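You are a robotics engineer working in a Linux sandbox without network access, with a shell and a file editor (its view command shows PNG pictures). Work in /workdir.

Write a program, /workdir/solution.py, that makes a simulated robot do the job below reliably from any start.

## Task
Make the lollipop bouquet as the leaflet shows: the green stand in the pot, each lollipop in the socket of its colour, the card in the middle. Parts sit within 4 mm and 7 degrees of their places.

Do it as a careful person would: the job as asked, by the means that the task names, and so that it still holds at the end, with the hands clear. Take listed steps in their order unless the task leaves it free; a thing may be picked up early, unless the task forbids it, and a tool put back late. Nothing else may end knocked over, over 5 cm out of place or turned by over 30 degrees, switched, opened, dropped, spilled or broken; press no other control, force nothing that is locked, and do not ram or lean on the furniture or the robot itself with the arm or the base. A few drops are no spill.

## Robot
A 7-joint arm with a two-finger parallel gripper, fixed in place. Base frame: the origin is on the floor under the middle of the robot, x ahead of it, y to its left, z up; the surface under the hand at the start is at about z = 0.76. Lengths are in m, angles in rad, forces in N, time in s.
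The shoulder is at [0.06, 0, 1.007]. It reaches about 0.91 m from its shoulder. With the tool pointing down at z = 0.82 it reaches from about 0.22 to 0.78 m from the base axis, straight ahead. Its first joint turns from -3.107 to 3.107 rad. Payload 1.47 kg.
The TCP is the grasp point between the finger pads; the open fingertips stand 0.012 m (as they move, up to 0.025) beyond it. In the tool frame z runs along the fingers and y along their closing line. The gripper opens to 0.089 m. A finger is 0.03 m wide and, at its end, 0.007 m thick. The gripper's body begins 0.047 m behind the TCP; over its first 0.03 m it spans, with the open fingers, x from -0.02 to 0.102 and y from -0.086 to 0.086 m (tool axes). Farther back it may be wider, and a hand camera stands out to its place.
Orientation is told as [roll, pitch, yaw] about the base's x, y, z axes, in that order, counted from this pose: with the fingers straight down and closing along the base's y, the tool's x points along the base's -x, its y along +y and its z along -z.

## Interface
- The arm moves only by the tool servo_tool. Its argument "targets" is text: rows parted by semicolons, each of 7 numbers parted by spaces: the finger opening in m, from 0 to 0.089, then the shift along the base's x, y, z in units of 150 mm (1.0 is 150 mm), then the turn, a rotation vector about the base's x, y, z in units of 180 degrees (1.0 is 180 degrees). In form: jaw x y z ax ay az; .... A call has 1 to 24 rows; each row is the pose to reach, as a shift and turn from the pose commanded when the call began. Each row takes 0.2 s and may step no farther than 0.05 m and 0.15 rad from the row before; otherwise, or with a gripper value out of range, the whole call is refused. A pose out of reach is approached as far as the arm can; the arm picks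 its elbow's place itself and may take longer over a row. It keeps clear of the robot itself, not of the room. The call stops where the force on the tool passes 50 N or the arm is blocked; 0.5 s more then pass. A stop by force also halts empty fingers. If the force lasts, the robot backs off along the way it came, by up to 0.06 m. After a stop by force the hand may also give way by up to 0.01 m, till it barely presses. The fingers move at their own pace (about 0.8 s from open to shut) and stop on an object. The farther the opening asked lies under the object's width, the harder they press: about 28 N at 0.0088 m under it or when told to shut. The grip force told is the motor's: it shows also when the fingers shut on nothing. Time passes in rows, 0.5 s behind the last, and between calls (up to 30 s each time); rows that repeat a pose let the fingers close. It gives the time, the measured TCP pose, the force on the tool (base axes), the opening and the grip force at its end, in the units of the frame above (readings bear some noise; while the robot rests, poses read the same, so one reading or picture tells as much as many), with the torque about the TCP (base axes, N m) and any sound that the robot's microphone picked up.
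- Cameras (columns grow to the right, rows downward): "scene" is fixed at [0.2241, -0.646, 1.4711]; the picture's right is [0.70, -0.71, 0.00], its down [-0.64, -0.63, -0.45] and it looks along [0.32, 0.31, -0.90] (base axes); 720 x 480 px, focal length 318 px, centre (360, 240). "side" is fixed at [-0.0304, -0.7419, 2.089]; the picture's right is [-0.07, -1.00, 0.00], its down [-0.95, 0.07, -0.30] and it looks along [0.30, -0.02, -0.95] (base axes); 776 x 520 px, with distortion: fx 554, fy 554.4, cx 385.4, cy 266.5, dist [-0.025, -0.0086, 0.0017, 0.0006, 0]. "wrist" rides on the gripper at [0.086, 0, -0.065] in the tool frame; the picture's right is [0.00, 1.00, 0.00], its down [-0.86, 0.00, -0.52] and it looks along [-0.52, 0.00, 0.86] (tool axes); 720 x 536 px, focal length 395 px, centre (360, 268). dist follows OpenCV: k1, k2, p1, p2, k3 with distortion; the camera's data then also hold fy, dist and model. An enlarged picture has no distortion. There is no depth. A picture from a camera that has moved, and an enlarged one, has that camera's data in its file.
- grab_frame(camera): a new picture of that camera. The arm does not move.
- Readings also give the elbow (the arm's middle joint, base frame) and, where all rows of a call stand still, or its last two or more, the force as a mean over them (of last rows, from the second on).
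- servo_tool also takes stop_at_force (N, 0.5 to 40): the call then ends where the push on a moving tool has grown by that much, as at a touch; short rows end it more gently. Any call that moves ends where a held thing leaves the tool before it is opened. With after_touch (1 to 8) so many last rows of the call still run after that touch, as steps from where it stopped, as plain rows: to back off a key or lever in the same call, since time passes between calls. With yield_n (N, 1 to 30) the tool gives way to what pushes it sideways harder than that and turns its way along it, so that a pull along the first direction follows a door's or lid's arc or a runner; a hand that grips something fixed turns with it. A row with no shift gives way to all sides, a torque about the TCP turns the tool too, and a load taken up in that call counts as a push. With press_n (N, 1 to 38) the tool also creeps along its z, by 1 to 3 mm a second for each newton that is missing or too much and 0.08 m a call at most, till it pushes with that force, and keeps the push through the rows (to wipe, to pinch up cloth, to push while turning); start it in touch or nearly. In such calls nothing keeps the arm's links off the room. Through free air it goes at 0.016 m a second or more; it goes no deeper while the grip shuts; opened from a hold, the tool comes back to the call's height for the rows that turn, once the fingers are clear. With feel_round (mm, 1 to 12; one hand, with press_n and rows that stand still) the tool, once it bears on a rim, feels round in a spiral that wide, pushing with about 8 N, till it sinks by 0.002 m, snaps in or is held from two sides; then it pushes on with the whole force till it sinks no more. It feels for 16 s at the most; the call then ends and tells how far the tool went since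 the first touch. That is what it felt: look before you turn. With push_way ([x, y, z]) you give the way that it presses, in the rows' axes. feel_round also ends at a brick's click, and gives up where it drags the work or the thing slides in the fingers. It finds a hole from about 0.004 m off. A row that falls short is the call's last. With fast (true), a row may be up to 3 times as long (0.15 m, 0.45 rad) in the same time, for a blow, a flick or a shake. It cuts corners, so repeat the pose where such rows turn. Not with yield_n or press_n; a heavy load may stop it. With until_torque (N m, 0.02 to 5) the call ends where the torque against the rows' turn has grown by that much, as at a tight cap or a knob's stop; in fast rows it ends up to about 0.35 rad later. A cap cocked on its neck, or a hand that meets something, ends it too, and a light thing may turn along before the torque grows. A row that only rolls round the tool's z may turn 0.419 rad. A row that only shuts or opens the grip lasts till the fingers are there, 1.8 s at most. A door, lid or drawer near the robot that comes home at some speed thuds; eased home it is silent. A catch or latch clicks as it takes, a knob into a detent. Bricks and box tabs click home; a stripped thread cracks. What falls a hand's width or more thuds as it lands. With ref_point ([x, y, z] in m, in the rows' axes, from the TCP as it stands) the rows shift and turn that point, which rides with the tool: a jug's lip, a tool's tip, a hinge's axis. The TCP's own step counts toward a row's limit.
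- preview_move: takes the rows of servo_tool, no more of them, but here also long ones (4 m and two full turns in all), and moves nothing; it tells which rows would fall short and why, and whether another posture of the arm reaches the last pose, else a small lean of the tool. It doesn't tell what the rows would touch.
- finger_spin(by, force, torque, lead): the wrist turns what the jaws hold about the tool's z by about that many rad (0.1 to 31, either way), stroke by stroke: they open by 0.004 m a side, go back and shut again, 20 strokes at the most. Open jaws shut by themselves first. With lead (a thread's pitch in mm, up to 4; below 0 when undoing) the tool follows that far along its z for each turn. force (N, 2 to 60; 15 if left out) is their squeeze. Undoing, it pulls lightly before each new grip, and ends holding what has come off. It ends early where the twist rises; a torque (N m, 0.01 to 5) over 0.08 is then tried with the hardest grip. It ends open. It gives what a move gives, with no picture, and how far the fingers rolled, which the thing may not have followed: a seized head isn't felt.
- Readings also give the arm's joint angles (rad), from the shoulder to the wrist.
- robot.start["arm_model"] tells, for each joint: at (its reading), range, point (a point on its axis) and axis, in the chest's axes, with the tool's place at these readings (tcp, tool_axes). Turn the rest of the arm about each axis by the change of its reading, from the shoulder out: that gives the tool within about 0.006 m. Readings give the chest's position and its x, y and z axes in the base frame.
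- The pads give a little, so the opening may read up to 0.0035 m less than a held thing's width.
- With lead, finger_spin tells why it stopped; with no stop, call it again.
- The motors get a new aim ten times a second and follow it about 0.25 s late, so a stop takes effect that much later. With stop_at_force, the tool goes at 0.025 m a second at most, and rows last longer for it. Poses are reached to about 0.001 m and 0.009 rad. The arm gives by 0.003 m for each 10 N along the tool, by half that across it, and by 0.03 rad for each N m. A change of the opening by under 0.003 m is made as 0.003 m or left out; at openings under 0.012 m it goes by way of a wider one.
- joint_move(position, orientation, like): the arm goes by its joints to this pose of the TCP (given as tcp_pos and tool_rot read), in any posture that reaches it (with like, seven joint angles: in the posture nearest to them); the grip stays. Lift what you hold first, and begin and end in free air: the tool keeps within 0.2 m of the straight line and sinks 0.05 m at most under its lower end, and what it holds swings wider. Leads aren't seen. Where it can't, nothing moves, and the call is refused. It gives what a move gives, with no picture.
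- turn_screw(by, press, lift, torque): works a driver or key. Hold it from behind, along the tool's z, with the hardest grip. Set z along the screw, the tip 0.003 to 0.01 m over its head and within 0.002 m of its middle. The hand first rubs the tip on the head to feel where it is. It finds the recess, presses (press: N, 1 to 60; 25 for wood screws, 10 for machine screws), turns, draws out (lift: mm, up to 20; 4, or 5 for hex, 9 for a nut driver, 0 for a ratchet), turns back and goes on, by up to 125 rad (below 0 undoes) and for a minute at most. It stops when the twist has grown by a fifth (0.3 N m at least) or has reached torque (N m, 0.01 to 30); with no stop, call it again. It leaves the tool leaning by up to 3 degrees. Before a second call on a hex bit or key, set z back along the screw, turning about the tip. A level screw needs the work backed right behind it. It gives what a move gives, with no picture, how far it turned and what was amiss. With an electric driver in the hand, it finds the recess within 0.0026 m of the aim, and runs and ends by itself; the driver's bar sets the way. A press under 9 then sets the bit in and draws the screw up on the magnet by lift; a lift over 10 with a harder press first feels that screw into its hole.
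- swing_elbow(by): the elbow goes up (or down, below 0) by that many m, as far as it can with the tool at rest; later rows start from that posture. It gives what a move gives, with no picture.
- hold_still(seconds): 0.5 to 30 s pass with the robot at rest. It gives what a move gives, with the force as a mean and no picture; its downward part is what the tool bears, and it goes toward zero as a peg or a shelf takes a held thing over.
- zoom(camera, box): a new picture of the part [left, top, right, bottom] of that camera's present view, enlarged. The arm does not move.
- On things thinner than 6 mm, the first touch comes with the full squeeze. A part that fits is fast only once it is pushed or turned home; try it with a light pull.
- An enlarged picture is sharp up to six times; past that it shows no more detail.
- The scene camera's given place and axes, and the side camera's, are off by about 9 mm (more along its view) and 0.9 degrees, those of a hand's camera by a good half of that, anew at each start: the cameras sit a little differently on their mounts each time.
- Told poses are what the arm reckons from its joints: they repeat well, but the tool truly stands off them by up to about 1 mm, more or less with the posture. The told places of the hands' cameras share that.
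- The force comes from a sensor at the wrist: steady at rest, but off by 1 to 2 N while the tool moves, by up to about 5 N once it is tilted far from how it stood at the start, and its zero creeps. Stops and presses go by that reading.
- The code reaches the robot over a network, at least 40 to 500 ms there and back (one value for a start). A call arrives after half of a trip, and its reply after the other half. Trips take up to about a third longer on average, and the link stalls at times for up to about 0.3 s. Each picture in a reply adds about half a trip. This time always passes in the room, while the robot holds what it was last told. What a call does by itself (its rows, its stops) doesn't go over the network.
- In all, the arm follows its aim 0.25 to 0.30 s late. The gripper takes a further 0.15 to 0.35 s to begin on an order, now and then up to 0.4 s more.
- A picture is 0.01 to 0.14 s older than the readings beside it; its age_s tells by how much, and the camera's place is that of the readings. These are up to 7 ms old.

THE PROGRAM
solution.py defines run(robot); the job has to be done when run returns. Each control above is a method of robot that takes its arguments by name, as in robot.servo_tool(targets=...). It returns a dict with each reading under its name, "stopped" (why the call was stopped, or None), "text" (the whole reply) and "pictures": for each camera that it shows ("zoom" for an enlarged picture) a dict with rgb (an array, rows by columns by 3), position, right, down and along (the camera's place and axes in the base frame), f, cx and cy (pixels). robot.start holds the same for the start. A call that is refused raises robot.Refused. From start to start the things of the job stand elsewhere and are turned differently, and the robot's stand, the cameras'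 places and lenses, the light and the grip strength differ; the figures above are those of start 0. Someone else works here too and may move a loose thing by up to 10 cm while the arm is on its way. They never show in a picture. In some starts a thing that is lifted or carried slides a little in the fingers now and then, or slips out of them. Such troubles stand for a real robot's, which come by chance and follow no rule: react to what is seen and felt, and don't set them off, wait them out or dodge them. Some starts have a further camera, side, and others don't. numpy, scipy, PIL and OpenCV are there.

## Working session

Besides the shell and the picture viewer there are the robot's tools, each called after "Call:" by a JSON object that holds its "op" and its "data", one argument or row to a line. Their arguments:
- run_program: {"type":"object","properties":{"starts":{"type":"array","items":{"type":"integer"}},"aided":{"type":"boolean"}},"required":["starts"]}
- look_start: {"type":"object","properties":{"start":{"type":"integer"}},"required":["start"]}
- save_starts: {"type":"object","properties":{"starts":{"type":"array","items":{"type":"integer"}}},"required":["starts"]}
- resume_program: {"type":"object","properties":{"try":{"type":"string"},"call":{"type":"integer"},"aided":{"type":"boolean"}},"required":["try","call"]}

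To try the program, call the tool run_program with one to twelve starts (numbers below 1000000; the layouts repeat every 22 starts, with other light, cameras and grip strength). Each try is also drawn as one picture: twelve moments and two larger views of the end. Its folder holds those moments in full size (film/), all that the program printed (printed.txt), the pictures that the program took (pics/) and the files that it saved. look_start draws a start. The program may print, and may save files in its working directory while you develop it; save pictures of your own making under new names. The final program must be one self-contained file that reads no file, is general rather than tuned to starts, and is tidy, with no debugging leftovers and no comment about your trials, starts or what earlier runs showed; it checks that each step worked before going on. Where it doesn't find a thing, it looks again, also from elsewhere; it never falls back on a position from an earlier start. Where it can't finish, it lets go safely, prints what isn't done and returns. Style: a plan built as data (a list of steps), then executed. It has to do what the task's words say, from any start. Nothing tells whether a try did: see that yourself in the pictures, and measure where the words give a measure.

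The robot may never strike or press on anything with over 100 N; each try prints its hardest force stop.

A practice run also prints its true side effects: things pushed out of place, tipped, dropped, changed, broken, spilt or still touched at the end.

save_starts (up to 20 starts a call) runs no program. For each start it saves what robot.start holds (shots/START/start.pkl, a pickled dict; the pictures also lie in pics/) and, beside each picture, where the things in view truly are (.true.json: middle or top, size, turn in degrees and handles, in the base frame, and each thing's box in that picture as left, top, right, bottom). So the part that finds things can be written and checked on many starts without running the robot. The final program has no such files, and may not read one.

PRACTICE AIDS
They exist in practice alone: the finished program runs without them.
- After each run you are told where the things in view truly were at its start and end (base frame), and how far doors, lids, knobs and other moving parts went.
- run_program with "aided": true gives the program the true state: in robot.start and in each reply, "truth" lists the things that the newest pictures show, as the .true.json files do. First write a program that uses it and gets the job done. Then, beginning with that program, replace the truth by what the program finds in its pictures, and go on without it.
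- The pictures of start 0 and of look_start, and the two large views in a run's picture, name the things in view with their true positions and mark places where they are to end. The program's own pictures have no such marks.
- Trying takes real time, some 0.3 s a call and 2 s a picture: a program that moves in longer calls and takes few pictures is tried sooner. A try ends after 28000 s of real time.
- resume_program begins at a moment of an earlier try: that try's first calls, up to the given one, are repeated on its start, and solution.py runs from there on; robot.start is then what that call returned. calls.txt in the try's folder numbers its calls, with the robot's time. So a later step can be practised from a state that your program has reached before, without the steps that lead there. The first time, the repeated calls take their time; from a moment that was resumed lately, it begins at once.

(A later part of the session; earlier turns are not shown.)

```bash
cd /workdir && cat src/m6_find.py src/m7_arm.py
```

```text
# ---------------------------------------------------------------- finding things

def spot_board(views, shoulder):
    """The work board's rough pose and a score: a plain oblong in patterned blue cloth, wood at its left end."""
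    cell, cells = 0.008, 300
    steps = (np.arange(cells) - cells // 2) * cell
    plane = grid(steps, steps, [BOARD_TOP]).reshape(cells, cells, 3)
    total, weight = np.zeros((cells, cells, 2)), np.full((cells, cells, 1), 1e-3)
    for view in views:
        red, _, blue = np.moveaxis(cv2.GaussianBlur(view.smooth, (0, 0), 1.5) + 4, -1, 0)
        blueness = (blue - red) / (blue + red)
        clues = np.dstack([2 * ramp(blueness, 0.08, 0.25) - 1, ramp(-blueness, 0.12, 0.25)])
        pixels = view.project(plane)
        shown = (view.shows(pixels) & (view.scale(plane) < 2000))[..., None]
        total += sample(clues, pixels) * shown
        weight += shown
    cloth, wood = np.moveaxis(total / weight, -1, 0).astype(np.float32)
    patch = grid(steps[105:196], steps[105:196], [0]).reshape(91, 91, 3)
    best = -1, None
    for yaw in np.radians(np.arange(0, 360, 2.0)):
        spots = patch @ spin(yaw * Z)
        beyond = (np.abs(spots[..., :2]) - BOARD.half[:2]).max(-1)
        masks = [(beyond > 0) & (beyond < 0.035), (beyond < 0) & (beyond > -0.035), beyond < 0,
                 HOLDER.gap(spots + [0.19, 0, 0.01]) < 0]
        ring, edge, inside, holder = (np.float32(mask / mask.sum()) for mask in masks)
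        score = (cv2.filter2D(cloth, -1, ring - (edge + inside) / 2) + cv2.filter2D(wood, -1, holder - inside)) / 3
        score[(plane - shoulder) @ heading(yaw + np.pi / 2) < 0.1] = -1
        if score.max() > best[0]:
            best = score.max(), upright(plane.reshape(-1, 3)[score.argmax()], yaw)
    return best


def calibrate(views, board):
    """How the hand camera sits off its told place, and the board's pose and its support by edges.

    The fingers fix the camera's place in the hand; the board's rim, seen from many sides, fixes its turn."""
    blend = copy.copy(views[0])
    blend.smooth = np.mean([view.smooth for view in views], 0)

    def fingers(mount):
        return [Sight(blend, lambda v: inverse(NOMINAL_MOUNT @ mount @ twist(v)), finger_edges(blend.opening))]

    def rims(values):
        return [Sight(view, lambda v, told=view.told: inverse(told @ mount @ twist(v)) @ board @ twist(v[6:]),
                      visible_marks(MODELS["board"], view, board)) for view in views]

    def remount():
        for view in views:
            view.pose = view.told @ mount

    mount = twist(match(lambda _: fingers(np.eye(4)), [0.005, 0.005, 0.008, 0.005, 0.005, 0.005]).values)
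    remount()
    board = fit(MODELS["board"], views, board, [0.02, 0.02, 0.002, 0, 0, 0.03]).pose
    spread = [0.001, 0.001, 0.001, 0.005, 0.005, 0.002, 0.002, 0.002, 0.002, 0, 0, 0.003]
    values = match(lambda v: fingers(mount) + rims(v), spread).values
    mount, board = mount @ twist(values), board @ twist(values[6:])
    remount()
    return mount, fit(MODELS["board"], views, board, [0.001, 0.001, 0.001, 0, 0, 0.002], search=False)


def white_balance(views, board):
    """Gains that make the board a plain middle grey."""
    points = put(board, grid(span(-0.28, 0.28, 0.01), span(-0.13, 0.13, 0.01), [0]))
    seen = [sample(view.smooth, view.project(points))[view.shows(view.project(points))] for view in views]
    return np.float32(152 / np.median(np.vstack(seen), 0))


def tint_score(model, views, poses):
    """How well the model's spots show their tints at each pose; 1 where no view shows them."""
    scores, weights = [], []
    for tint, spots in model.spots:
        value, count = tint_at(views, tint, put(poses, spots))
        scores.append((value * (count > 0)).mean(-1))
        weights.append((count > 0).mean(-1))
    return (np.sum(scores, 0) + 1e-3) / (np.sum(weights, 0) + 1e-3)


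def stick_score(views, heads, ways):
    """How well a white stick shows that leaves each head each way."""
    points = heads[..., None, :] + np.linspace(0.036, STICK - 0.005, 12)[:, None] * ways[..., None, :]

    def ridge(view):
        aside = 0.005 * unit(np.cross(points - view.eye, ways[..., None, :]))
        left, middle, right = (sample(view.whiteness, view.project(points + side * aside)) for side in (-1, 0, 1))
        return ramp((middle - np.maximum(left, right)) / (middle + 20), 0.02, 0.2) * ramp(middle, 70, 170)

    return mean_over(views, points, ridge)[0].mean(-1)


class Finder:
    """Finds things anywhere on the table in some views, given the poses of the things known so far."""

    def __init__(self, views, poses):
        self.views, self.poses = views, poses

    def solids(self):
        return [solid.at(pose) for name, pose in self.poses.items() for solid in MODELS[name].bulk]

    def patches(self, tint, shape, heights, yaws, count):
        """The poses, best first, where a patch of this tint and shape stands out in the planes at these heights."""
        cell = 0.004
        xs, ys = np.arange(-0.72, 0.45, cell), np.arange(-0.23, 0.30, cell)
        places = put(self.poses["board"], grid(xs, ys, heights)).reshape(len(xs), len(ys), len(heights), 3)
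        amount = np.float32(tint_at(self.views, tint, places)[0])
        steps = cell * np.arange(-(reach := int(norm(shape.half[:2]) / cell) + 3), reach + 1)
        scores = []
        for yaw in yaws:
            gaps = Solid(shape.kind, upright((0, 0, 0), yaw), shape.half * [1, 1, 9]).gap(grid(steps, steps, [0]))
            inside, around = gaps < 0, (gaps > 0.002) & (gaps < 0.012)
            kernel = (inside / inside.sum() - 0.6 * around / around.sum()).reshape(len(steps), -1)
            scores.append(cv2.filter2D(amount, -1, np.float32(kernel)).reshape(amount.shape))
        score, turn = np.max(scores, 0), np.argmax(scores, 0)
        behind = (local(self.poses["leaflet"], places)[..., 1] > -0.003) & (places @ Z > 0)
        score[behind & (local(self.poses["table"], places)[..., 0] > -0.39)] = 0
        for _ in range(count):
            best = np.unravel_index(score.argmax(), score.shape)
            if score[best] < 0.1:
                return
            yield upright(places[best], yaw_of(self.poses["board"]) + yaws[turn[best]])
            score[norm((places - places[best])[..., :2]) < max(0.022, shape.half[1])] = 0

    def best(self, name, guesses, spread, least=0.45):
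        """The best of the fits that start from these guesses, if it is good enough."""
        model, others, best = MODELS[name], self.solids(), None
        for guess in guesses:
            found = fit(model, self.views, guess, spread, others)
            tint = tint_score(model, self.views, found.pose) if model.spots else 1
            merit = found.support * min(1, found.marks / 40) * min(1, tint / 0.45)
            log("  find", name, round(found.support, 2), found.marks, round(float(tint), 2))
            if merit > least:
                best, least = found.pose, merit
            if merit > 0.8:
                break
        return best

    def block(self, name, tint, shape, height, turn):
        tops = self.patches(tint, shape, [height], np.arange(0, turn, np.pi / 16), 3)
        return self.best(name, (shifted(top, -height * Z) for top in tops), [0.005, 0.005, 0.001, 0, 0, 0.1])

    def stand(self):
        def guesses():
            for top in self.patches("green", PLATE, [0.006, 0.030, 0.056], [0, 0.4, 0.8, 1.2], 3):
                shifts = grid(*[span(-0.016, 0.016, 0.004)] * 2, [-0.006])
                poses = np.array([upright(top[:3, 3] + shift, yaw) for shift in shifts for yaw in span(0, 6.2, 0.1)])
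                yield poses[tint_score(MODELS["stand"], self.views, poses).argmax()]
        return self.best("stand", guesses(), [0.004, 0.004, 0.005, 0.03, 0.03, 0.08])

    def card(self):
        places = []
        if "card holder" in self.poses:
            top = self.poses["card holder"] @ along((0, 0, CARD_STICK + 0.005), -Z, X)
            places.append(top @ upright((0, 0, 0), np.pi * (top[:3, 1] @ self.poses["board"][:3, 1] > 0)))
        if "stand" in self.poses:
            places += [self.poses["stand"] @ POST @ frame((depth - CARD_STICK) * Z) for depth in (POST_DEPTH, 0.035)]
        guesses = [place @ upright((0, 0, 0), yaw) for yaw in (0, 0.5, -0.5, 1, -1, 1.5) for place in places]
        return self.best("card", guesses, [0.003, 0.003, 0.004, 0.02, 0.02, 0.15])

    def lollipop(self, colour):
        ways = heading(*grid(span(0, 6.25, 0.03), span(-0.55, 0.9, 0.07)).T)
        heights = [0.006, 0.015, 0.027, 0.045, 0.065, 0.085]
        guesses, others = [], self.solids()
        for top in self.patches(colour, LOLLIPOP[0], heights, [0], 3):
            head = fit(BARE_HEAD, self.views, top, [0.003, 0.003, 0.007, 0, 0, 0], others).pose[:3, 3]
            some = ways[(head + STICK * ways - self.poses["board"][:3, 3])[:, 2] > -0.045]
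            score = stick_score(self.views, head, some) + 0.4 * tint_at(self.views, colour, head + 0.024 * some)[0]
            for _ in range(2):
                way = some[score.argmax()]
                guess = along(head, way, Z)
                guesses.append((score.max() * tint_score(MODELS[colour], self.views, guess), guess))
                score[some @ way > 0.94] = 0
        guesses.sort(key=lambda guess: -guess[0])
        log("  guesses", [round(float(g[0]), 2) for g in guesses])
        return self.best(colour, [guess for score, guess in guesses[:3] if score > 0.2], [0.005, 0.003, 0.003, 0.04, 0.07, 0])

    def find(self, name):
        if name in COLOURS:
            return self.lollipop(name)
        return {"holder": lambda: self.block(name, "wood", HOLDER, 0.030, np.pi),
                "card holder": lambda: self.block(name, "wood", CARD_HOLDER, 0.030, np.pi),
                "pot": lambda: self.block(name, "pink", POT[0], POT_RIM, np.pi / 2),
                "stand": self.stand, "card": self.card}[name]()


# ---------------------------------------------------------------- moving the arm

POINTING_DOWN = np.diag([-1.0, 1.0, -1.0])


class Trouble(Exception):
    """A step did not work out."""


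class Arm:
    """The arm with its gripper and hand camera."""

    def __init__(self, robot):
        self.robot = robot
        self.kinematics = Kinematics(robot.start)
        self.note(robot.start)
        self.jaw = min(self.width, WIDE_OPEN)
        self.load = NO_LOAD
        self.offset = robot.start["pictures"]["wrist"]["position"] - put(self.pose, CAMERA_AT)

    def note(self, reply):
        """Takes in the readings of a reply and tells why the call was stopped, if it was."""
        self.pose = frame(reply["tcp_pos"], Rotation.from_euler("xyz", reply["tool_rot"]).as_matrix() @ POINTING_DOWN)
        self.joints = np.array(reply["joint angles"])
        self.force = np.array(reply["contact_force"])
        self.width = reply["width"]
        log("    .", reply.get("time"), (self.pose[:3, 3] * 1e3).round(1), self.width, reply["grip_force"], self.force, reply.get("stopped") or "", reply.get("sound") or "")
        return reply.get("stopped")

    def follow(self, poses, **options):
        rows = [[self.jaw, *(pose[:3, 3] - self.pose[:3, 3]) / 0.15,
                 *turn_between(self.pose[:3, :3], pose[:3, :3]) / np.pi] for pose in poses]
        targets = "; ".join(" ".join(f"{number:.6f}" for number in row) for row in rows)
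        return self.note(self.robot.servo_tool(targets=targets, **options))

    def move(self, goal, step=0.025, **options):
        """Goes straight to the pose and tells why it stopped short, if it did."""
        poses = between(self.pose, goal, step, 0.1)[1:]
        while len(poses) > 22:
            stopped, poses = self.follow(poses[:22], **options), poses[22:]
            if stopped:
                return stopped
        return self.follow([*poses, goal], **options)

    def glide(self, goal, **options):
        if self.move(goal, **options):
            raise Trouble("a move was stopped")

    def grip(self, jaw):
        self.jaw = min(jaw, WIDE_OPEN)
        self.follow([self.pose])

    def picture(self):
        view = View(self.robot.grab_frame(camera="wrist")["pictures"]["wrist"], self.offset, self.width)
        self.pose = view.tool
        return view

    def room(self, joints, solids):
        """How far arm, hand and load stay from the solids in each posture."""
        poses = self.kinematics.forward(joints)
        tips, _, body = hand_beads(round(self.width, 3))
        return np.minimum(clearance(poses, np.vstack([tips[::3], body, self.load]), solids),
                          self.kinematics.clearance(joints, solids))

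    def route(self, posture, solids):
        """Postures that lead to the given one with the TCP near the straight line, or above it."""
        ends = np.array([self.joints, posture])
        places = self.kinematics.forward(ends)[:, :3, 3]
        wanted = min(0.03, self.room(ends, solids).min() - 0.002)
        stride, drawback = (0.9, 2.0) if len(self.load) else (1.5, 0.3)
        shares = span(0, 1, stride / max(np.abs(ends[1] - ends[0]).max(), 0.1))[:, None]
        detours = itertools.product((0, 0.025, 0.05, 0.08, 0.12, 0.18, 0.25), (0, 0.06, 0.12, 0.25))
        best = -1.0, None
        for lift, inward in sorted(detours, key=lambda detour: detour[0] + drawback * detour[1]):
            plain = ends[0] + shares * (ends[1] - ends[0])
            poses = self.kinematics.forward(plain)
            poses[:, :3, 3] = places[0] + shares * (places[1] - places[0]) + lift * Z
            poses[:, :2, 3] *= 1 - inward
            joints, merit = self.kinematics.solve(poses, plain)
            stops = [ends[0], *joints[(merit > 0) & (np.abs(joints[:, None] - ends).max(2).min(1) > 0.02)], ends[1]]
            path = np.vstack([np.linspace(a, b, 2 + int(np.abs(b - a).max() / 0.05))
                              for a, b in zip(stops, stops[1:])])
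            room = self.room(path, solids).min()
            if room > best[0]:
                best = room, stops[1:]
            if room >= wanted:
                break
        if best[0] < min(wanted, 0.008):
            raise Trouble("there is no free way")
        return best[1]

    def jump(self, pose, posture, halvings=2):
        """One move by the joints; where the robot refuses it, two shorter ones."""
        rpy = Rotation.from_matrix(pose[:3, :3] @ POINTING_DOWN).as_euler("xyz")
        try:
            reply = self.robot.joint_move(position=pose[:3, 3].tolist(), orientation=rpy.tolist(),
                                          like=posture.tolist())
        except self.robot.Refused as refusal:
            log("refused", refusal)
            if not halvings:
                raise Trouble("the robot refuses the move") from refusal
            middle = (self.joints + posture) / 2
            self.jump(self.kinematics.forward(middle)[0], middle, halvings - 1)
            return self.jump(pose, posture, halvings - 1)
        if self.note(reply):
            raise Trouble("a move was stopped")
        log("jump off by", np.abs(self.joints - posture).max().round(2), (self.joints - posture).round(2) if np.abs(self.joints - posture).max() > .1 else "")

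    def travel(self, posture, solids):
        """Goes to the posture through free air."""
        for stop in self.route(posture, solids):
            self.jump(self.kinematics.forward(stop)[0], stop)

    def face(self, target, distance, side, solids):
        """Brings the camera to look at the target, as nearly from the given side as it can."""
        outward = np.arctan2(*(target - self.kinematics.shoulder)[1::-1])
        sides = np.vstack([unit(side), Z, heading(*grid(np.radians(range(0, 360, 30)), [1.3, 1.05, 0.8]).T)])
        options = [(2 * angle(way, side) + 0.25 * abs(roll) + 4 * farther, way, roll, farther) for way in sides
                   for roll in (0, 0.7, -0.7, 1.4, -1.4) for farther in (0, 0.08)]
        options.sort(key=lambda option: option[0])
        for first in range(0, len(options), 30):
            batch = options[first:first + 30]
            cameras = np.array([along(target + (distance + farther) * way, -way, np.cross(heading(outward + roll), way))
                                for _, way, roll, farther in batch])
            joints, merit = self.kinematics.postures(cameras @ inverse(NOMINAL_MOUNT))
            good = (merit > 0.08) & (self.room(joints, solids) > 0.03)
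            if good.any():
                return self.travel(joints[good.argmax()], solids)
        raise Trouble("there is no place to look from")
```

```bash
cd /workdir && cat src/m8_plan.py src/m9_bench.py
```

```text
# ---------------------------------------------------------------- ways to hold the parts, and places for them

# A hold grips one of a part's solids. It offers a grasp for each mix of its options, of which the first are the best:
# the tool's azimuth, lean and slant about an axis in degrees, a station on that axis, its x and its z in the tool frame.
Hold = namedtuple("Hold", "solid axis opening width cost options")
ALL_ROUND = range(0, 360, 12)
HEAD_SLANTS = -48, -54, -42, -36, -30, -20, -10, 0, 10, 20


def plumb(pose):
    return along(pose[:3, 3], -Z, pose[:3, 2])


LOLLIPOP_HOLDS = [
    Hold(0, plumb, 0.046, 0.030, 0.0, (ALL_ROUND, (0, 8, -8), HEAD_SLANTS, [0], (-0.007, 0, 0.007), (0.016, 0.019))),
    Hold(0, plumb, 0.038, 0.030, 0.5, (ALL_ROUND, (0, 10, -10, 18, -18, 25, -25), HEAD_SLANTS, [0],
                                       (-0.007, -0.010, 0, 0.010), (0.016, 0.019, 0.0215))),
    Hold(1, np.array, 0.014, 0.0045, 1.0, (ALL_ROUND, [0], (84, 90, 96, 78, 102, 66, 114, 54),
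                                           span(0.047, 0.107, 0.010), [0], (0.017, 0.019, 0.021, 0.0225)))]
POST_HOLD = Hold(1, lambda pose: pose @ POST, 0.036, 0.018, 0.0,
                 (ALL_ROUND, (0, 10, -10), (0, 8, -8, 16, -16, 24, -24, 32, -32), (0.011, 0.007), [0], [0.015]))
CARD_STICK_HOLD = Hold(1, np.array, 0.020, 0.0058, 0.0,
                       (ALL_ROUND, [0], (35, 42, 28, 50, 58, 65), (0.066, 0.058, 0.050, 0.074), [0], (0.016, 0.020)))
CARD_FACE_HOLD = Hold(0, np.array, 0.030, 0.004, 0.0, ((0, 180), [0], (0, *range(-60, 50, 10)), (-0.008, -0.016), [0], [0.018]))
HOLDS = {"stand": [POST_HOLD], "card": [CARD_STICK_HOLD], **dict.fromkeys(COLOURS, LOLLIPOP_HOLDS)}
TIPS = {"stand": 0 * Z, "card": CARD_STICK * Z, **dict.fromkeys(COLOURS, STICK * Z)}


def tools_for(hold, pose):
    """The tool poses that a hold offers on a part at this pose, and their costs."""
    rows = grid(*hold.options)
    axes = Rotation.from_euler("ZXY", rows[:, :3] * [1, 1, -1], degrees=True).as_matrix()
    places = rows[:, 3:4] * Z - rows[:, 4:5] * axes[:, :, 0] - rows[:, 5:6] * axes[:, :, 2]
    return hold.axis(pose) @ frame(places, axes), hold.cost + np.abs(rows - rows[0]) @ [0, 0.02, 0.012, 12, 15, 120]


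# A berth is where a part goes: its seats there, all as good, and the way in, both in the frame of the host.
# The last stretch of the way, the depth, lies in a hole.
Berth = namedtuple("Berth", "host seats way depth")


def berth_in_hole(host, mouth, depth, length, rolls):
    seats = [mouth @ upright((depth - length) * Z, roll) for roll in np.radians(rolls)]
    return Berth(host, np.array(seats), mouth[:3, 2], depth)


BERTHS = {
    "stand": Berth("pot", np.array([upright(POT_FLOOR * Z, k * np.pi / 2) for k in range(4)]), -Z, POT_RIM - POT_FLOOR),
    "card": berth_in_hole("stand", POST, POST_DEPTH, CARD_STICK, [0]),
    **{colour: berth_in_hole("stand", SOCKETS[colour], SOCKET_DEPTH, STICK, ALL_ROUND) for colour in COLOURS}}

# The lollipops leave the hand no room to follow the card all the way down the post.
CARD_ENTRY = berth_in_hole("stand", POST, 0.030, CARD_STICK, range(-42, 43, 6))
CARD_HOME = berth_in_hole("card holder", CARD_HOLE, 0.025, CARD_STICK, range(-42, 43, 6))


# ---------------------------------------------------------------- choosing grasps and seats

FLOOR = ("board", "table")
Grasp = namedtuple("Grasp", "hold tool hover posture merit")
Delivery = namedtuple("Delivery", "grasp seat posture merit")


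def solids_of(poses, names=None, but=()):
    return [solid.at(pose) for name, pose in poses.items() if name in (names or poses) and name not in but
            for solid in MODELS[name].bulk]


def stands_in_hole(pose):
    return pose[2, 2] < -0.9


def way_out(pose):
    """The shift that takes a part up."""
    return -0.08 * pose[:3, 2] if stands_in_hole(pose) else 0.08 * Z


def hover_over(tools, way, depth):
    """The shift from a seat to where the hand camera has both part and host in sight."""
    return -(depth + 0.035) * way - 0.035 * tools[..., :3, 2]


class Planner:
    """Rates the ways to take a part and to bring it to a berth, with all other things where they are."""

    def __init__(self, kinematics, poses, name, failed=()):
        self.kinematics, self.poses, self.name, self.failed = kinematics, poses, name, failed
        self.pose = poses[name]
        self.floor = solids_of(poses, FLOOR)
        self.others = solids_of(poses, but=(name, *FLOOR))
        self.beads = beads_of(MODELS[name].bulk, 0.004)

    def elbow_room(self, tools, shifts, opening, own=()):
        """How freely the hand passes from the tool poses by these shifts: 1 at best, below 0 not at all."""
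        tips, blades, body = hand_beads(opening)
        tests = [(tips, self.floor, 0.0005, 0.002), (tips, own, 0.001, 0.003), (tips, self.others, 0.0012, 0.010),
                 (blades, own, 0.001, 0.003), (blades, self.others, 0.0012, 0.010),
                 (body, own, 0.003, 0.006), (body, self.others, 0.004, 0.022), (body, self.floor, 0.005, 0.012)]
        merit = np.ones(len(tools))
        for shift, (beads, solids, least, ample) in itertools.product(shifts, tests):
            left = merit > 0
            room = clearance(shifted(tools, shift)[left], beads, solids, ample)
            merit[left] = np.minimum(merit[left], (room - least) / (ample - least))
        return merit

    def reach(self, tools, shifts):
        """The postures at the first shift, and how easily the arm goes on from there by the others."""
        postures, merit = self.kinematics.postures(shifted(tools, shifts[0]))
        joints = postures
        for shift in shifts:
            joints, ease = self.kinematics.solve(shifted(tools, shift), joints)
            room = self.kinematics.clearance(joints, self.floor + self.others)
            merit = np.min([merit, ease, 8 * (room - 0.012)], 0)
        return postures, np.minimum(merit / 0.25 - 0.1, 1)

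    def pinned_by(self):
        """The lollipops that lie on the part."""
        drops = [frame(-share * way_out(self.pose)) for share in span(0.04, 1, 0.025)]
        own, beads = solids_of(self.poses, [self.name]), beads_of(LOLLIPOP, 0.002)
        return [colour for colour in COLOURS if colour != self.name and colour in self.poses
                and clearance(drops @ self.poses[colour], beads, own).min() < -0.002]

    def tip_shows(self, held):
        """For each pose of the part in the hand, whether the hand camera sees its tip from above."""
        tips = local(NOMINAL_MOUNT, put(held, [TIPS[self.name]])[:, 0])
        right, down = (tips[:, :2] / np.maximum(tips[:, 2:], 1e-3)).T
        return (np.abs(right) < 0.5) & (down > -0.62) & (down < 0.05) & (np.abs(held[:, 2, 2]) > 0.4)

    def grasps(self, hold, lift, aimed=False):
        """Grasps of this hold that allow the lift, about the best first; aimed ones keep the tip in sight."""
        tools, costs = tools_for(hold, self.pose)
        for tool in self.failed:
            costs += (norm(tools[:, :3, 3] - tool[:3, 3]) < 0.01) & (norm(turn_between(tools[:, :3, :3], tool[:3, :3])) < 0.3)
        own = [solid.at(self.pose) for index, solid in enumerate(MODELS[self.name].bulk) if index != hold.solid]
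        order = np.argsort(costs, kind="stable")
        order = order[(tools[order, 2, 2] < -0.3) & (self.tip_shows(inverse(tools[order]) @ self.pose) | (not aimed))]
        for first in range(0, len(order), 500):
            some, cost = tools[order[first:first + 500]], costs[order[first:first + 500]]
            hover = -0.065 * some[:, :3, 2] if stands_in_hole(self.pose) else np.tile(0.08 * Z, (len(some), 1))
            room = self.elbow_room(some, [share * hover for share in (0, 0.2, 0.45, 0.7, 1)], hold.opening, own)
            left = np.flatnonzero(room > 0)
            room[left] = np.min([room[left], self.elbow_room(some[left], [0], hold.width, own),
                                 self.elbow_room(some[left], [lift / 2, lift], hold.width)], 0)
            left = np.flatnonzero(room > 0)
            if len(left):
                postures, ease = self.reach(some[left], [hover[left], 0, lift])
                merit = room[left] + ease - cost[left]
                for k in np.argsort(-merit):
                    if ease[k] > 0:
                        yield Grasp(hold, some[left[k]], hover[left[k]], postures[k], merit[k])

    def delivery(self, grasps, berth):
        """The best of these grasps (of one hold) with its best seat in the berth, or None."""
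        hold, host = grasps[0].hold, self.poses[berth.host]
        pairs = grid(range(len(grasps)), range(len(berth.seats)))
        goals, way = host @ berth.seats[pairs[:, 1]], host[:3, :3] @ berth.way
        tools = goals @ inverse(self.pose) @ np.array([grasp.tool for grasp in grasps])[pairs[:, 0]]
        hover, back = hover_over(tools, way, berth.depth), -0.06 * tools[:, :3, 2]
        inward = [0, -berth.depth * way, (hover - berth.depth * way) / 2, hover]
        room = np.minimum(self.elbow_room(tools, inward, hold.width),
                          self.elbow_room(tools, [0, back / 3, back], hold.opening))
        bystanders = solids_of(self.poses, but=(self.name, berth.host, "pot", *FLOOR))
        for shift in inward:
            room = np.minimum(room, 150 * (clearance(shifted(goals, shift), self.beads, bystanders, 0.01) - 0.002))
        left = np.flatnonzero(room > 0)
        if not len(left):
            return None
        postures, ease = self.reach(tools[left], [hover[left], -berth.depth * way, 0, back[left]])
        starts = [grasps[k] for k in pairs[left, 0]]
        merit = room[left] + ease + [start.merit for start in starts]
        merit -= 0.08 * np.abs(postures - [start.posture for start in starts]).max(1)
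        if berth.depth:
            mouth = put(goals[0], TIPS[self.name]) - (berth.depth + 0.012) * way
            eyes = put(tools[left], [CAMERA_AT])[:, 0] - (berth.depth + 0.005) * way
            merit -= sum(0.5 * hidden(mouth, eyes, bystanders, margin) for margin in (0.003, 0.007, 0.012))
        best = np.where(ease > 0, merit, -np.inf).argmax()
        seat = berth.seats[pairs[left[best], 1]]
        return Delivery(starts[best], seat, postures[best], merit[best]) if ease[best] > 0 else None

    def choose(self, berth):
        """The best way to take the part and bring it to the berth, or None."""
        best = None
        for hold in HOLDS[self.name]:
            grasps = self.grasps(hold, way_out(self.pose), aimed=berth.depth > 0)
            for _ in range(5):
                if best and best.merit > 3.2 - hold.cost:
                    return best
                some = list(itertools.islice(grasps, max(4, 180 // len(berth.seats))))
                delivery = some and self.delivery(some, berth)
                if delivery and (not best or delivery.merit > best.merit):
                    best = delivery
                if not some or (best and best.merit > some[-1].merit + 1.5):
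                    break
        return best

    def turning_grasp(self, goal):
        """A grasp with which the card can be turned to the goal where it stands, or None."""
        for hold in (CARD_FACE_HOLD, CARD_STICK_HOLD):
            for grasp in itertools.islice(self.grasps(hold, 0 * Z), 40):
                tool = goal @ inverse(self.pose) @ grasp.tool
                path = np.vstack([between(grasp.tool, tool, 0.02, 0.15), [shifted(tool, -0.06 * tool[:3, 2])]])
                if min(self.elbow_room(path, [0], hold.opening).min(), self.kinematics.solve(path, grasp.posture)[1].min()) > 0.02:
                    return grasp
        return None

    def clearing(self, resting):
        """A berth of free places on the board for the part, resting like this, from which it is easy to take."""
        board, hold = self.poses["board"], HOLDS[self.name][0]
        resting = frame(axes=resting)
        resting[2, 3] = 0.001 - (put(resting, self.beads[:, :3])[:, 2] - self.beads[:, 3]).min()
        spots = np.array([upright((x, y, 0), yaw) @ resting for x, y, yaw in
                          grid(span(-0.26, 0.26, 0.04), span(-0.11, 0.11, 0.037), np.radians(range(0, 360, 30)))])
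        spots = spots[(np.abs(put(spots, self.beads[:, :3])[..., :2]) < BOARD.half[:2] - 0.008).all((1, 2))]
        room = clearance(board @ spots, self.beads, self.others)
        roomy = np.argsort(-room)[:160]
        spots = spots[roomy]
        tools = board @ spots @ inverse(resting) @ tools_for(hold, resting)[0][0]
        merit = room[roomy] / 0.05 + self.elbow_room(tools, [0, 0.04 * Z], hold.opening)
        merit += self.reach(tools, [0.08 * Z, 0])[1] + np.random.default_rng(0).uniform(0, 0.3, len(spots))
        rolls = [upright((0, 0, 0), roll) for roll in (0, 0.3, -0.3, 0.6, -0.6)]
        seats = [spot @ roll for spot in spots[np.argsort(-merit)[:16]] for roll in rolls]
        return Berth("board", np.array(seats), -Z, 0.0)

    def parking(self):
        """The berth where the part can wait."""
        if self.name == "card":
            return CARD_HOME
        return self.clearing(np.eye(3) if self.name == "stand" else along((0, 0, 0), heading(0, -0.113), Z)[:3, :3])


# ---------------------------------------------------------------- keeping track of the things

BOUQUET = ("pot", "stand", "card", *COLOURS)
THINGS = ("holder", "card holder", *BOUQUET)

# Each stop of a tour has the camera's place, 0.38 m over the board, and the point on the board that it looks at.
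TOURS = [[((-0.36, -0.14), (-0.31, -0.05)), ((-0.30, 0.10), (-0.28, -0.05)), ((-0.05, 0.10), (-0.05, -0.07)),
          ((0.20, 0.07), (0.15, -0.07)), ((0.18, -0.18), (0.17, -0.04)), ((-0.08, -0.15), (-0.08, -0.05))],
         [((-0.16, -0.10), (-0.10, 0.08)), ((0.12, -0.10), (0.10, 0.08)), ((0.30, -0.10), (0.28, 0.02)),
          ((0.04, -0.02), (0.00, -0.10)), ((-0.22, 0.00), (-0.30, 0.05)), ((-0.45, 0.05), (-0.48, 0.02)),
          ((-0.48, -0.15), (-0.45, -0.05))]]

# What the arm keeps clear of, in the board's frame, before it has seen the things.
UNSEEN = [box((-1.0, 0.45), (-0.2, 1.0), (-0.05, 0.0)), box((-0.4, 0.3), (0.15, 0.4), (0, 0.27)),
          box((-0.4, 0.3), (-0.15, 0.15), (0, 0.09)), box((0.12, 0.36), (-0.05, 0.15), (0, 0.2))]

# How far a thing may lie off its known pose, along and about its own axes.
SPREADS = {**dict.fromkeys(THINGS, (0.003, 0.003, 0.001, 0, 0, 0.04)),
           "stand": (0.003, 0.003, 0.001, 0.004, 0.004, 0.04), "card": (0.002, 0.002, 0.001, 0.015, 0.015, 0.06),
           **dict.fromkeys(COLOURS, (0.0012, 0.003, 0.003, 0.04, 0.015, 0))}


class Lost(Trouble):
    """A thing is not where it was."""


class Bench:
    """Where the things are, kept up to date with the hand camera."""

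    def __init__(self, arm):
        self.arm, self.poses = arm, {}
        self.mount, self.gain = np.eye(4), np.ones(3, np.float32)

    def picture(self):
        view = self.arm.picture()
        view.pose, view.gain = view.told @ self.mount, self.gain
        log_view(view, self)
        return view

    def tour(self, stops, board, solids):
        views = []
        for eye, target in stops:
            eye, target = put(board, [[*eye, 0.38], [*target, 0]])
            self.arm.face(target, norm(eye - target), eye - target, solids + [solid.at(board) for solid in UNSEEN])
            views.append(self.picture())
            views[-1].load = self.arm.load
        return views

    def discover(self):
        """Finds the workplace and the things on it, and how the hand camera sits."""
        self.arm.grip(WIDE_OPEN)
        seen = [View(picture) for picture in self.arm.robot.start["pictures"].values()]
        for stops in TOURS:
            board = spot_board(seen, self.arm.kinematics.shoulder)[1]
            views = self.tour(stops, board, [])
            self.mount, board = calibrate(views, board)
            if board.support > 0.5:
                break
            seen += views
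        else:
            raise Trouble("the work board was not found")
        self.gain = white_balance(views, board.pose)
        for view in views:
            view.gain = self.gain
        table = fit(MODELS["table"], views, board.pose, (0.03, 0.015, 0, 0, 0, 0.025)).pose
        leaflet = fit(MODELS["leaflet"], views, table @ frame((0.045, 0.173, 0)), (0.02, 0.008, 0, 0, 0, 0.01)).pose
        self.poses.update(board=board.pose, table=table, gifts=table, leaflet=leaflet)
        self.survey(self.find(THINGS, views), TOURS[::-1])

    def find(self, names, views):
        """Finds these things in the views, first where they were, and tells which of them it could not find."""
        missing = []
        for name in names:
            guesses = [self.poses.pop(name)] if name in self.poses else []
            if name in BERTHS and BERTHS[name].host in self.poses:
                guesses += list(self.poses[BERTHS[name].host] @ BERTHS[name].seats[:4 if name == "stand" else 1])
            finder = Finder(views, self.poses)
            pose = finder.best(name, guesses, SPREADS[name], 0.62)
            pose = finder.find(name) if pose is None else pose
            if pose is None:
                missing.append(name)
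            else:
                self.poses[name] = pose
            log("found", name, None if pose is None else (local(self.poses["board"], pose[:3, 3]) * 1e3).round(1))
        return missing

    def survey(self, names, tours=TOURS):
        """Looks for these things from one set of places, and for those still missing from the next."""
        for stops in tours:
            if names:
                names = self.find(names, self.tour(stops, self.poses["board"], solids_of(self.poses)))

    def review(self):
        """Looks at the bouquet from above and from two sides."""
        middle, board = put(self.pose("pot"), 0.15 * Z), self.poses["board"][:3, :3]
        views = []
        for side in (heading(-2.4, 0.8), heading(-0.7, 0.8), Z):
            self.arm.face(middle, 0.26, board @ side, solids_of(self.poses))
            views.append(self.picture())
        self.survey(self.find(BOUQUET, views))

    def pose(self, name):
        if name not in self.poses:
            raise Lost(f"the {name} was not found")
        return self.poses[name]

    def refit(self, name, views):
        """Makes a thing's pose more exact from close views, and tells whether they show enough of it for that."""
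        model, others = MODELS[name], solids_of(self.poses, but=[name, *FLOOR])
        found = newest = track(model, views, self.pose(name), SPREADS[name], others)
        if len(views) > 1:
            newest = fit(model, views[-1:], found.pose, 0.3 * np.array(SPREADS[name]), others, search=False)
        log("  refit", name, round(min(found.support, newest.support), 2), newest.marks, (local(self.poses[name], found.pose[:3, 3]) * 1e3).round(1), np.degrees(turn_between(np.eye(3), (inverse(self.poses[name]) @ found.pose)[:3, :3])).round(1))
        if newest.marks < 20:
            return False
        if min(found.support, newest.support) < 0.45:
            raise Lost(f"the {name} is not where it was")
        riders = [part for part in BERTHS if BERTHS[part].host == name and self.seated(part)]
        for part in riders:
            self.poses[part] = found.pose @ inverse(self.poses[name]) @ self.poses[part]
        if name == "stand" and self.seated(name):
            self.poses["pot"] = found.pose @ inverse(self.poses[name]) @ self.poses["pot"]
        self.poses[name] = found.pose
        return True

    def confirm(self, name):
        """Looks whether a part that was just let go has stayed there; a seated one is taken to lie on its seat."""
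        released = self.poses[name]
        was_seated = self.seated(name)
        self.refit(name, [self.picture()])
        if was_seated and self.sits(name, BERTHS[name], 0.006, 6):
            self.poses[name] = released

    def sits(self, name, berth, shift=0.0035, turn=5.0):
        """Whether a part lies within a shift and a turn (in degrees) of a seat in the berth."""
        if name not in self.poses or berth.host not in self.poses:
            return False
        pose, seats = self.poses[name], self.poses[berth.host] @ berth.seats
        shifts = norm(put(seats, [TIPS[name] / 2])[:, 0] - put(pose, TIPS[name] / 2))
        turns = norm(turn_between(seats[:, :3, :3], pose[:3, :3]))
        if name in COLOURS:
            turns = angle(seats[:, :3, 2], pose[:3, 2])
        return bool(((shifts < shift) & (turns < np.radians(turn))).any())

    def seated(self, name):
        """Whether a part sits in its place in the bouquet."""
        return self.sits(name, BERTHS[name], turn=4.0 if name == "card" else 5.0)

    def in_post(self, name):
        """Whether the card's stick stands in the post, however deep and however turned."""
        if name not in self.poses or "stand" not in self.poses:
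            return False
        tip = local(self.poses["stand"] @ POST, put(self.poses[name], TIPS[name]))
        return bool(stands_in_hole(self.poses[name]) and norm(tip[:2]) < 0.006 and tip[2] > 0.01)
```

```bash
cd /workdir && cat src/m9b_work.py dev/devlog.py dev/rv.py dev/ed.py dev/sum.py dev/mk.sh
```

```text
# ---------------------------------------------------------------- handling the parts

# How far a part may have moved in the fingers, along and about the tool's axes.
SLIDE = np.array([0.002, 0.0005, 0.002, 0.02, 0.06, 0.02])


class Hand:
    """Takes parts and puts them into berths."""

    def __init__(self, robot):
        self.arm = Arm(robot)
        self.bench = Bench(self.arm)
        self.poses = self.bench.poses
        self.part = self.grasp = self.held = self.glimpse = None
        self.refuge = []
        self.tried = defaultdict(list)

    def planner(self, name):
        self.bench.pose(name)
        return Planner(self.arm.kinematics, self.poses, name, self.tried[name])

    def travel(self, posture):
        self.refuge = []
        self.arm.travel(posture, solids_of(self.poses, but=[self.part]))

    def withdraw(self):
        """Goes back into free air."""
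        while self.refuge:
            self.arm.move(self.refuge.pop(0), step=0.01, stop_at_force=15)

    def gripping(self, hold):
        return 0.4 * hold.width < self.arm.width and abs(self.arm.width - hold.width) < 0.005

    def hold_on(self, name, grasp, held):
        self.part, self.grasp, self.held = name, grasp, held
        self.arm.load = beads_of([solid.at(held) for solid in MODELS[name].bulk], 0.01)
        self.poses[name] = self.arm.pose @ held

    def let_go(self):
        self.poses[self.part] = self.arm.pose @ self.held
        self.part, self.glimpse, self.arm.load = None, None, NO_LOAD
        self.arm.grip(self.grasp.hold.opening)

    def release(self):
        """Opens the fingers and draws them back."""
        self.let_go()
        self.refuge = [shifted(self.arm.pose, -0.06 * self.arm.pose[:3, 2])]
        self.withdraw()

    def inspect(self):
        """Takes a picture and finds how the part lies in the fingers; the picture before helps if it agrees."""
        if not self.gripping(self.grasp.hold):
            raise Lost(f"the {self.part} left the fingers")
        view = self.bench.picture()
        others = [solid.at(inverse(view.tool)) for solid in solids_of(self.poses, but=[self.part, *FLOOR])]
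        model, glimpse, pads = MODELS[self.part], view.in_hand(), frame(0.015 * Z)
        found = track(model, [glimpse], self.held, 2.5 * SLIDE, others, pads, held=True)
        if self.glimpse:
            both = fit(model, [glimpse, self.glimpse], found.pose, SLIDE, others, pads, held=True)
            found = both if both.support > 0.88 * found.support else found
        log("  held", self.part, round(found.support, 2), found.marks, "at", (found.pose[:3, 3] * 1e3).round(1), "tip", (put(found.pose, TIPS[self.part]) * 1e3).round(1), "turn", np.degrees(turn_between(self.held[:3, :3], found.pose[:3, :3])).round(1))
        if found.support < 0.35:
            raise Trouble(f"the {self.part} does not show in the fingers")
        self.glimpse = glimpse
        self.hold_on(self.part, self.grasp, found.pose)
        return view

    def seize(self, name, grasp):
        """Closes in on the part by sight and grips it."""
        arm, hold = self.arm, grasp.hold
        relative = inverse(self.poses[name]) @ grasp.tool
        arm.grip(hold.opening)
        self.travel(grasp.posture)
        self.refuge = [arm.pose]
        views = []
        for _ in range(2):
            views.append(self.bench.picture())
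            self.bench.refit(name, views)
            tool = self.poses[name] @ relative
            if norm(tool[:3, 3] - grasp.tool[:3, 3]) > 0.008:
                raise Lost(f"the {name} has moved")
            self.refuge = [shifted(tool, grasp.hover)]
            arm.glide(shifted(tool, 0.45 * grasp.hover), step=0.005, stop_at_force=4)
        self.tried[name].append(tool)
        if arm.move(tool, step=0.003, stop_at_force=4):
            if norm(arm.pose[:3, 3] - tool[:3, 3]) > 0.003:
                raise Trouble("the fingers met something")
            arm.glide(shifted(arm.pose, 0.001 * unit(grasp.hover)))
        self.bench.refit(name, [*views, self.bench.picture()])
        arm.grip(max(hold.width - 0.012, 0))
        if not self.gripping(hold):
            arm.grip(hold.opening)
            raise Lost(f"the fingers missed the {name}")
        self.hold_on(name, grasp, inverse(relative))

    def lift(self):
        start = self.arm.pose
        top = shifted(start, way_out(self.poses[self.part]))
        if self.arm.move(top, step=0.005, stop_at_force=12) and self.gripping(self.grasp.hold):
            self.arm.move(start, step=0.005, stop_at_force=6)
            self.let_go()
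            raise Trouble("the part does not come up")
        self.refuge = []
        self.inspect()

    def tool_for(self, berth, seat, height=0.0):
        """The tool's pose that holds the part this far over a seat."""
        return self.poses[berth.host] @ shifted(seat, -height * berth.way) @ inverse(self.held)

    def aim(self, berth, seat):
        """Brings the part just over the berth's mouth by sight; False if the way needs planning anew."""
        planned = self.tool_for(berth, seat, berth.depth + 0.005)
        for _ in range(5):
            view = self.inspect()
            seen = not berth.depth or self.bench.refit(berth.host, [view])
            tool = self.tool_for(berth, seat, berth.depth + (0.005 if seen else 0.015))
            if norm(tool[:3, 3] - planned[:3, 3]) > 0.018:
                return False
            change = norm(tool[:3, 3] - self.arm.pose[:3, 3])
            self.refuge = [self.tool_for(berth, seat, berth.depth + 0.035)]
            self.arm.glide(tool, step=0.005, stop_at_force=5)
            if change < 0.002 or not berth.depth:
                break
        return True

    def push(self, berth, seat):
        """Lowers the part until it bears, and tells whether it is then in its seat."""
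        self.arm.move(self.tool_for(berth, seat, -0.002), step=0.002, stop_at_force=6)
        log("push", self.part, "short", round((self.tool_for(berth, seat)[:3, 3] - self.arm.pose[:3, 3]) @ self.poses[berth.host][:3, :3] @ berth.way * 1e3, 1), self.arm.force)
        if not berth.depth:
            self.hold_on(self.part, self.grasp, self.held)
            return self.bench.sits(self.part, berth, 0.012, 20)
        self.glimpse = None
        self.bench.refit(berth.host, [self.inspect()])
        log_seat(self.bench, self.part, berth)
        return self.bench.sits(self.part, berth, 0.0045, 6)

    def bring(self, berth):
        """Puts the held part into the berth."""
        name = self.part
        for _ in range(5):
            self.withdraw()
            self.hold_on(name, self.grasp, self.held)
            self.bench.pose(berth.host)
            delivery = self.planner(name).delivery([self.grasp._replace(tool=self.arm.pose)], berth)
            if not delivery:
                raise Trouble(f"the {name} cannot be brought to its place as it is held")
            self.travel(delivery.posture)
            try:
                if self.aim(berth, delivery.seat) and self.push(berth, delivery.seat):
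                    return self.release()
            except Lost:
                if not self.gripping(self.grasp.hold):
                    raise
                self.look_around()
        raise Trouble(f"the {name} does not go in")

    def carry(self, name, delivery, berth):
        log("== carry", name, berth.host, delivery.grasp.hold[0], delivery.grasp.hold.opening, round(delivery.grasp.merit, 2), round(delivery.merit, 2))
        self.seize(name, delivery.grasp)
        self.lift()
        self.bring(berth)

    def look_around(self):
        """Finds all things anew but the one in the hand."""
        self.withdraw()
        if self.part:
            self.poses.pop(self.part, None)
        else:
            self.arm.grip(WIDE_OPEN if self.arm.room(self.arm.joints, solids_of(self.poses))[0] > 0.03 else self.arm.jaw)
        self.bench.survey([name for name in THINGS if name != self.part])

    def put_down(self):
        """Puts the held part aside: at rest if it can, else as it is held, else right below."""
        self.hold_on(self.part, self.grasp, self.held)
        planner = self.planner(self.part)
        as_held = self.poses["board"][:3, :3].T @ planner.pose[:3, :3]
        for berth in (planner.parking(), planner.clearing(as_held)):
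            try:
                return self.bring(berth)
            except Trouble:
                log(traceback.format_exc())
                if not self.gripping(self.grasp.hold):
                    return self.let_go()
        top = self.arm.pose
        self.arm.move(shifted(top, (BOARD_TOP - top[2, 3]) * Z), step=0.005, stop_at_force=4)
        self.let_go()
        self.refuge = [top]

    def recover(self):
        """After a trouble: gets the hand empty and clear, and finds the things anew."""
        self.withdraw()
        if self.part:
            self.arm.grip(self.arm.jaw)
            if self.gripping(self.grasp.hold):
                self.put_down()
            else:
                self.let_go()
        try:
            self.look_around()
        except Trouble as trouble:
            print(f"Trouble while looking around: {trouble}.")
            log(traceback.format_exc())


# ---------------------------------------------------------------- the steps
# A step's action is tried until its check holds. It is told how often it was tried before, and dares more each time.

def lay_aside(hand, colour):
    """Lays a lollipop down where it is easy to take; False if it cannot be taken."""
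    planner = hand.planner(colour)
    berth = planner.parking()
    delivery = planner.choose(berth)
    if delivery:
        hand.carry(colour, delivery, berth)
        hand.bench.confirm(colour)
    return bool(delivery)


def make_room(hand, name):
    """Lays aside the nearest loose lollipop that can be taken."""
    own, beads = solids_of(hand.poses, [name]), beads_of(LOLLIPOP)
    gaps = {colour: clearance(hand.poses[colour], beads, own)[0] for colour in COLOURS
            if colour != name and colour in hand.poses and not hand.bench.seated(colour)}
    return any(lay_aside(hand, colour) for colour in sorted(gaps, key=gaps.get) if gaps[colour] < 0.045)


def place_stand(hand, name, tries):
    planner, berth = hand.planner(name), BERTHS[name]
    if planner.pinned_by() and tries < 3 and make_room(hand, name):
        return
    toward_back = (hand.bench.pose("pot") @ berth.seats)[:, :3, 1] @ hand.poses["board"][:3, 1]
    for seats in (berth.seats[[toward_back.argmax()]], berth.seats):
        choice = berth._replace(seats=seats)
        delivery = planner.choose(choice)
        if delivery:
            hand.carry(name, delivery, choice)
            hand.bench.confirm(name)
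            return
        if tries < 2 and make_room(hand, name):
            return
    raise Trouble("no grasp was found")


def place_lollipop(hand, colour, tries):
    planner, berth = hand.planner(colour), BERTHS[colour]
    if planner.pinned_by() and tries < 2:
        return
    delivery = planner.choose(berth)
    log("plan", colour, tries, delivery and round(delivery.merit, 2))
    if delivery and delivery.merit > 2.2 - 1.2 * tries:
        hand.carry(colour, delivery, berth)
        hand.bench.confirm(colour)
    elif tries and not lay_aside(hand, colour) and tries > 2 and not make_room(hand, colour):
        raise Trouble("no grasp was found")


def insert_card(hand, name, tries):
    delivery = hand.planner(name).choose(CARD_ENTRY)
    if not delivery:
        raise Trouble("no grasp was found")
    hand.carry(name, delivery, CARD_ENTRY)
    hand.poses[name] = hand.poses[name] @ frame((POST_DEPTH - CARD_ENTRY.depth) * Z)
    hand.bench.review()


def turn_card(hand, name, tries):
    """Turns the card toward its place, by a stroke that the arm can make, and sets it down to the post's bottom."""
    berth, planner = BERTHS[name], hand.planner(name)
    turn = turn_between(planner.pose[:3, :3], (hand.poses["stand"] @ berth.seats[0])[:3, :3]) @ Z
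    for stroke in (3.2, 0.8, 0.4):
        seat = upright((0, 0, 0), np.clip(turn, -stroke, stroke) - turn) @ berth.seats[0]
        grasp = planner.turning_grasp(hand.poses["stand"] @ seat)
        if grasp:
            log("== turn", np.degrees(turn).round(1), stroke, grasp.hold.solid, round(grasp.merit, 2))
            hand.seize(name, grasp)
            goal = hand.poses["stand"] @ seat
            goal[:2, 3] = hand.poses[name][:2, 3]
            hand.arm.move(goal @ inverse(hand.held), step=0.002, stop_at_force=6)
            hand.release()
            return hand.bench.review()
    raise Trouble("no grasp was found")


# Stages follow the leaflet's order; within a stage the order is free.
Step = namedtuple("Step", "stage words part action check")
PLAN = [Step(1, "the green stand in the pot", "stand", place_stand, Bench.seated),
        *(Step(2, f"the {colour} lollipop in its socket", colour, place_lollipop, Bench.seated) for colour in COLOURS),
        Step(3, "the card in the middle", "card", insert_card, Bench.in_post),
        Step(4, "the card facing the red lollipop", "card", turn_card, Bench.seated)]
MOST_TRIES = 9


def open_steps(plan, bench):
    return [step for step in plan if not step.check(bench, step.part)]


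def execute(plan, hand):
    tries = dict.fromkeys(plan, 0)
    while steps := open_steps(plan, hand.bench):
        step = min(steps, key=lambda step: (step.stage, tries[step]))
        if tries[step] >= MOST_TRIES:
            return
        try:
            step.action(hand, step.part, tries[step])
        except Trouble as trouble:
            print(f"Trouble with {step.words}: {trouble}.")
            log(traceback.format_exc())
            hand.recover()
        tries[step] += 1 if step.part in hand.poses else 3
        log_seat(hand.bench, step.part, BERTHS[step.part])


def run(robot):
    hand = Hand(robot)
    try:
        hand.bench.discover()
        execute(PLAN, hand)
        hand.arm.face(hand.bench.pose("pot")[:3, 3], 0.48, Z, solids_of(hand.poses))
    except Trouble as trouble:
        print(f"Stopped: {trouble}.")
    left = open_steps(PLAN, hand.bench)
    print("Not done: " + "; ".join(step.words for step in left) + "." if left else "The bouquet is done.")


import pickle, time, traceback
_VIEWS = []
def log(*a):
    with open('log.txt', 'a') as f: print(*a, file=f)
def log_view(view, bench):
    _VIEWS.append(dict(told=view.told, pose=view.pose, opening=view.opening, gain=view.gain, poses=dict(bench.poses), joints=bench.arm.joints, offset=bench.arm.offset, mount=bench.mount, load=bench.arm.load))
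    log('  picture', len(_VIEWS) - 1)
    pickle.dump(_VIEWS, open('views.pkl', 'wb'))
def log_seat(bench, name, berth):
    if name in bench.poses and berth.host in bench.poses:
        pose, seats = bench.poses[name], bench.poses[berth.host] @ berth.seats
        k = norm(turn_between(seats[:, :3, :3], pose[:3, :3])).argmin(); rel = inverse(seats[k]) @ pose
        log('  seat', name, ((put(rel, TIPS[name] / 2) - TIPS[name] / 2) * 1e3).round(1), np.degrees(turn_between(np.eye(3), rel[:3, :3])).round(1))
np.set_printoptions(precision=3, suppress=True, linewidth=170)
import sys; sys.path.insert(0,'/workdir/dev')
from lib import *
from PIL import Image
def views(run):
    d=glob.glob(f'/workdir/runs/{run}')[0]; L=pickle.load(open(d+'/views.pkl','rb'))
    F=[f for f in sorted(glob.glob(d+'/pics/*_wrist.png')) if not f.endswith('000_wrist.png')]
    return L,F
def view(run,k):
    L,F=views(run); e=L[k]; j=json.load(open(F[k][:-3]+'json')); j['rgb']=np.array(Image.open(F[k]).convert('RGB'))
    v=View(j,e['offset'],e['opening']); v.pose=v.told@e['mount']; v.gain=e['gain']; v.poses=e['poses']; v.next=L[k+1]['poses'] if k+1<len(L) else e['poses']; return v
def draw(v,poses,names=None,im=None,col=(255,0,255)):
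    im=v.rgb.copy() if im is None else im
    for n in names or poses:
        if n in ('table','gifts','board','leaflet') or n not in poses: continue
        m=MODELS[n].edges(local(poses[n],v.eye))
        for u in v.project(put(poses[n],m[:,:3])):
            if abs(u).max()<3000: cv2.circle(im,(int(u[0]*8),int(u[1]*8)),6,col,-1,cv2.LINE_AA,3)
    return im
if __name__=='__main__':
    run=sys.argv[1]; ks=[int(a) for a in sys.argv[2:] if a.lstrip('-').isdigit()]; ov='o' in sys.argv
    ims=[]
    for k in ks:
        v=view(run,k); im=draw(v,v.poses) if ov else v.rgb.copy(); cv2.putText(im,str(k),(5,25),0,.9,(255,255,0),2); ims.append(im)
    n=len(ims); mont(ims,'/workdir/pics/a.png',1 if n==1 else 2 if n<5 else 3,(720,536) if n<5 else (480,357))
def sub(path, old, new):
    path='/workdir/src/'+path
    s=open(path).read(); assert s.count(old)==1,(path,old,s.count(old)); open(path,'w').write(s.replace(old,new))
def between(path, a, b, new):
    path='/workdir/src/'+path
    s=open(path).read(); assert s.count(a)==1,(a,s.count(a)); i=s.index(a); j=s.index(b,i) if b else len(s); open(path,'w').write(s[:i]+new+s[j:])
import sys,re,glob
for d in sorted(sum((glob.glob('/workdir/runs/'+a) for a in sys.argv[1:]),[])):
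    out=[]; seat=None
    for l in open(d+'/log.txt'):
        l=l.rstrip()
        if l.startswith('== carry'):
            w=l.split(); out.append(f"\n {w[2]}>{' '.join(w[3:-4])} h{w[-4]} {w[-2]}/{w[-1]}")
        elif l.startswith('== turn'): out.append('\n turn '+l.split()[2])
        elif l.startswith('push'): 
            s=float(l.split()[3]); out.append(' ok' if s<2 else f' SHORT{s}')
        elif 'left the tool' in l: out.append(' SLIP@'+l.split()[1])
        elif l.startswith('<run_path>'): out.append(' !'+l.split(': ',1)[1])
        elif l.startswith('refused'): out.append(' refused')
        elif l.startswith('found') and l.endswith('None'): out.append(' ?'+l.split()[1])
        elif l.startswith('  held'):
            t=[abs(float(x)) for x in re.findall(r'-?[\d.]+',l.split('turn')[1])]
            if max(t)>3.5: out.append(f' turned{max(t)}')
            if float(l.split()[2])<0.6: out.append(' held'+l.split()[2])
        elif l.startswith('  refit'):
            w=l.replace('card holder','cardholder').split(); t=[abs(float(x)) for x in re.findall(r'-?[\d.]+',l.split('[')[1])]
            if float(w[2])<0.6 or int(w[3])<30: out.append(f' refit:{w[1]},{w[2]},{w[3]}')
            elif max(t)>4.5: out.append(f' moved:{w[1]},{max(t)}')
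        elif l.startswith('    .') and 'stopped' in l and 'as was asked' not in l: out.append(' STOP:'+l.split(']')[2][:70])
    print(d.split('/')[-1],''.join(out).replace('\n',' |'))
#!/bin/sh
cd /workdir; cat src/m*.py dev/devlog.py > solution.py; python3 -m py_compile solution.py && python3 -m pyflakes solution.py 2>/dev/null; rm -rf __pycache__
```

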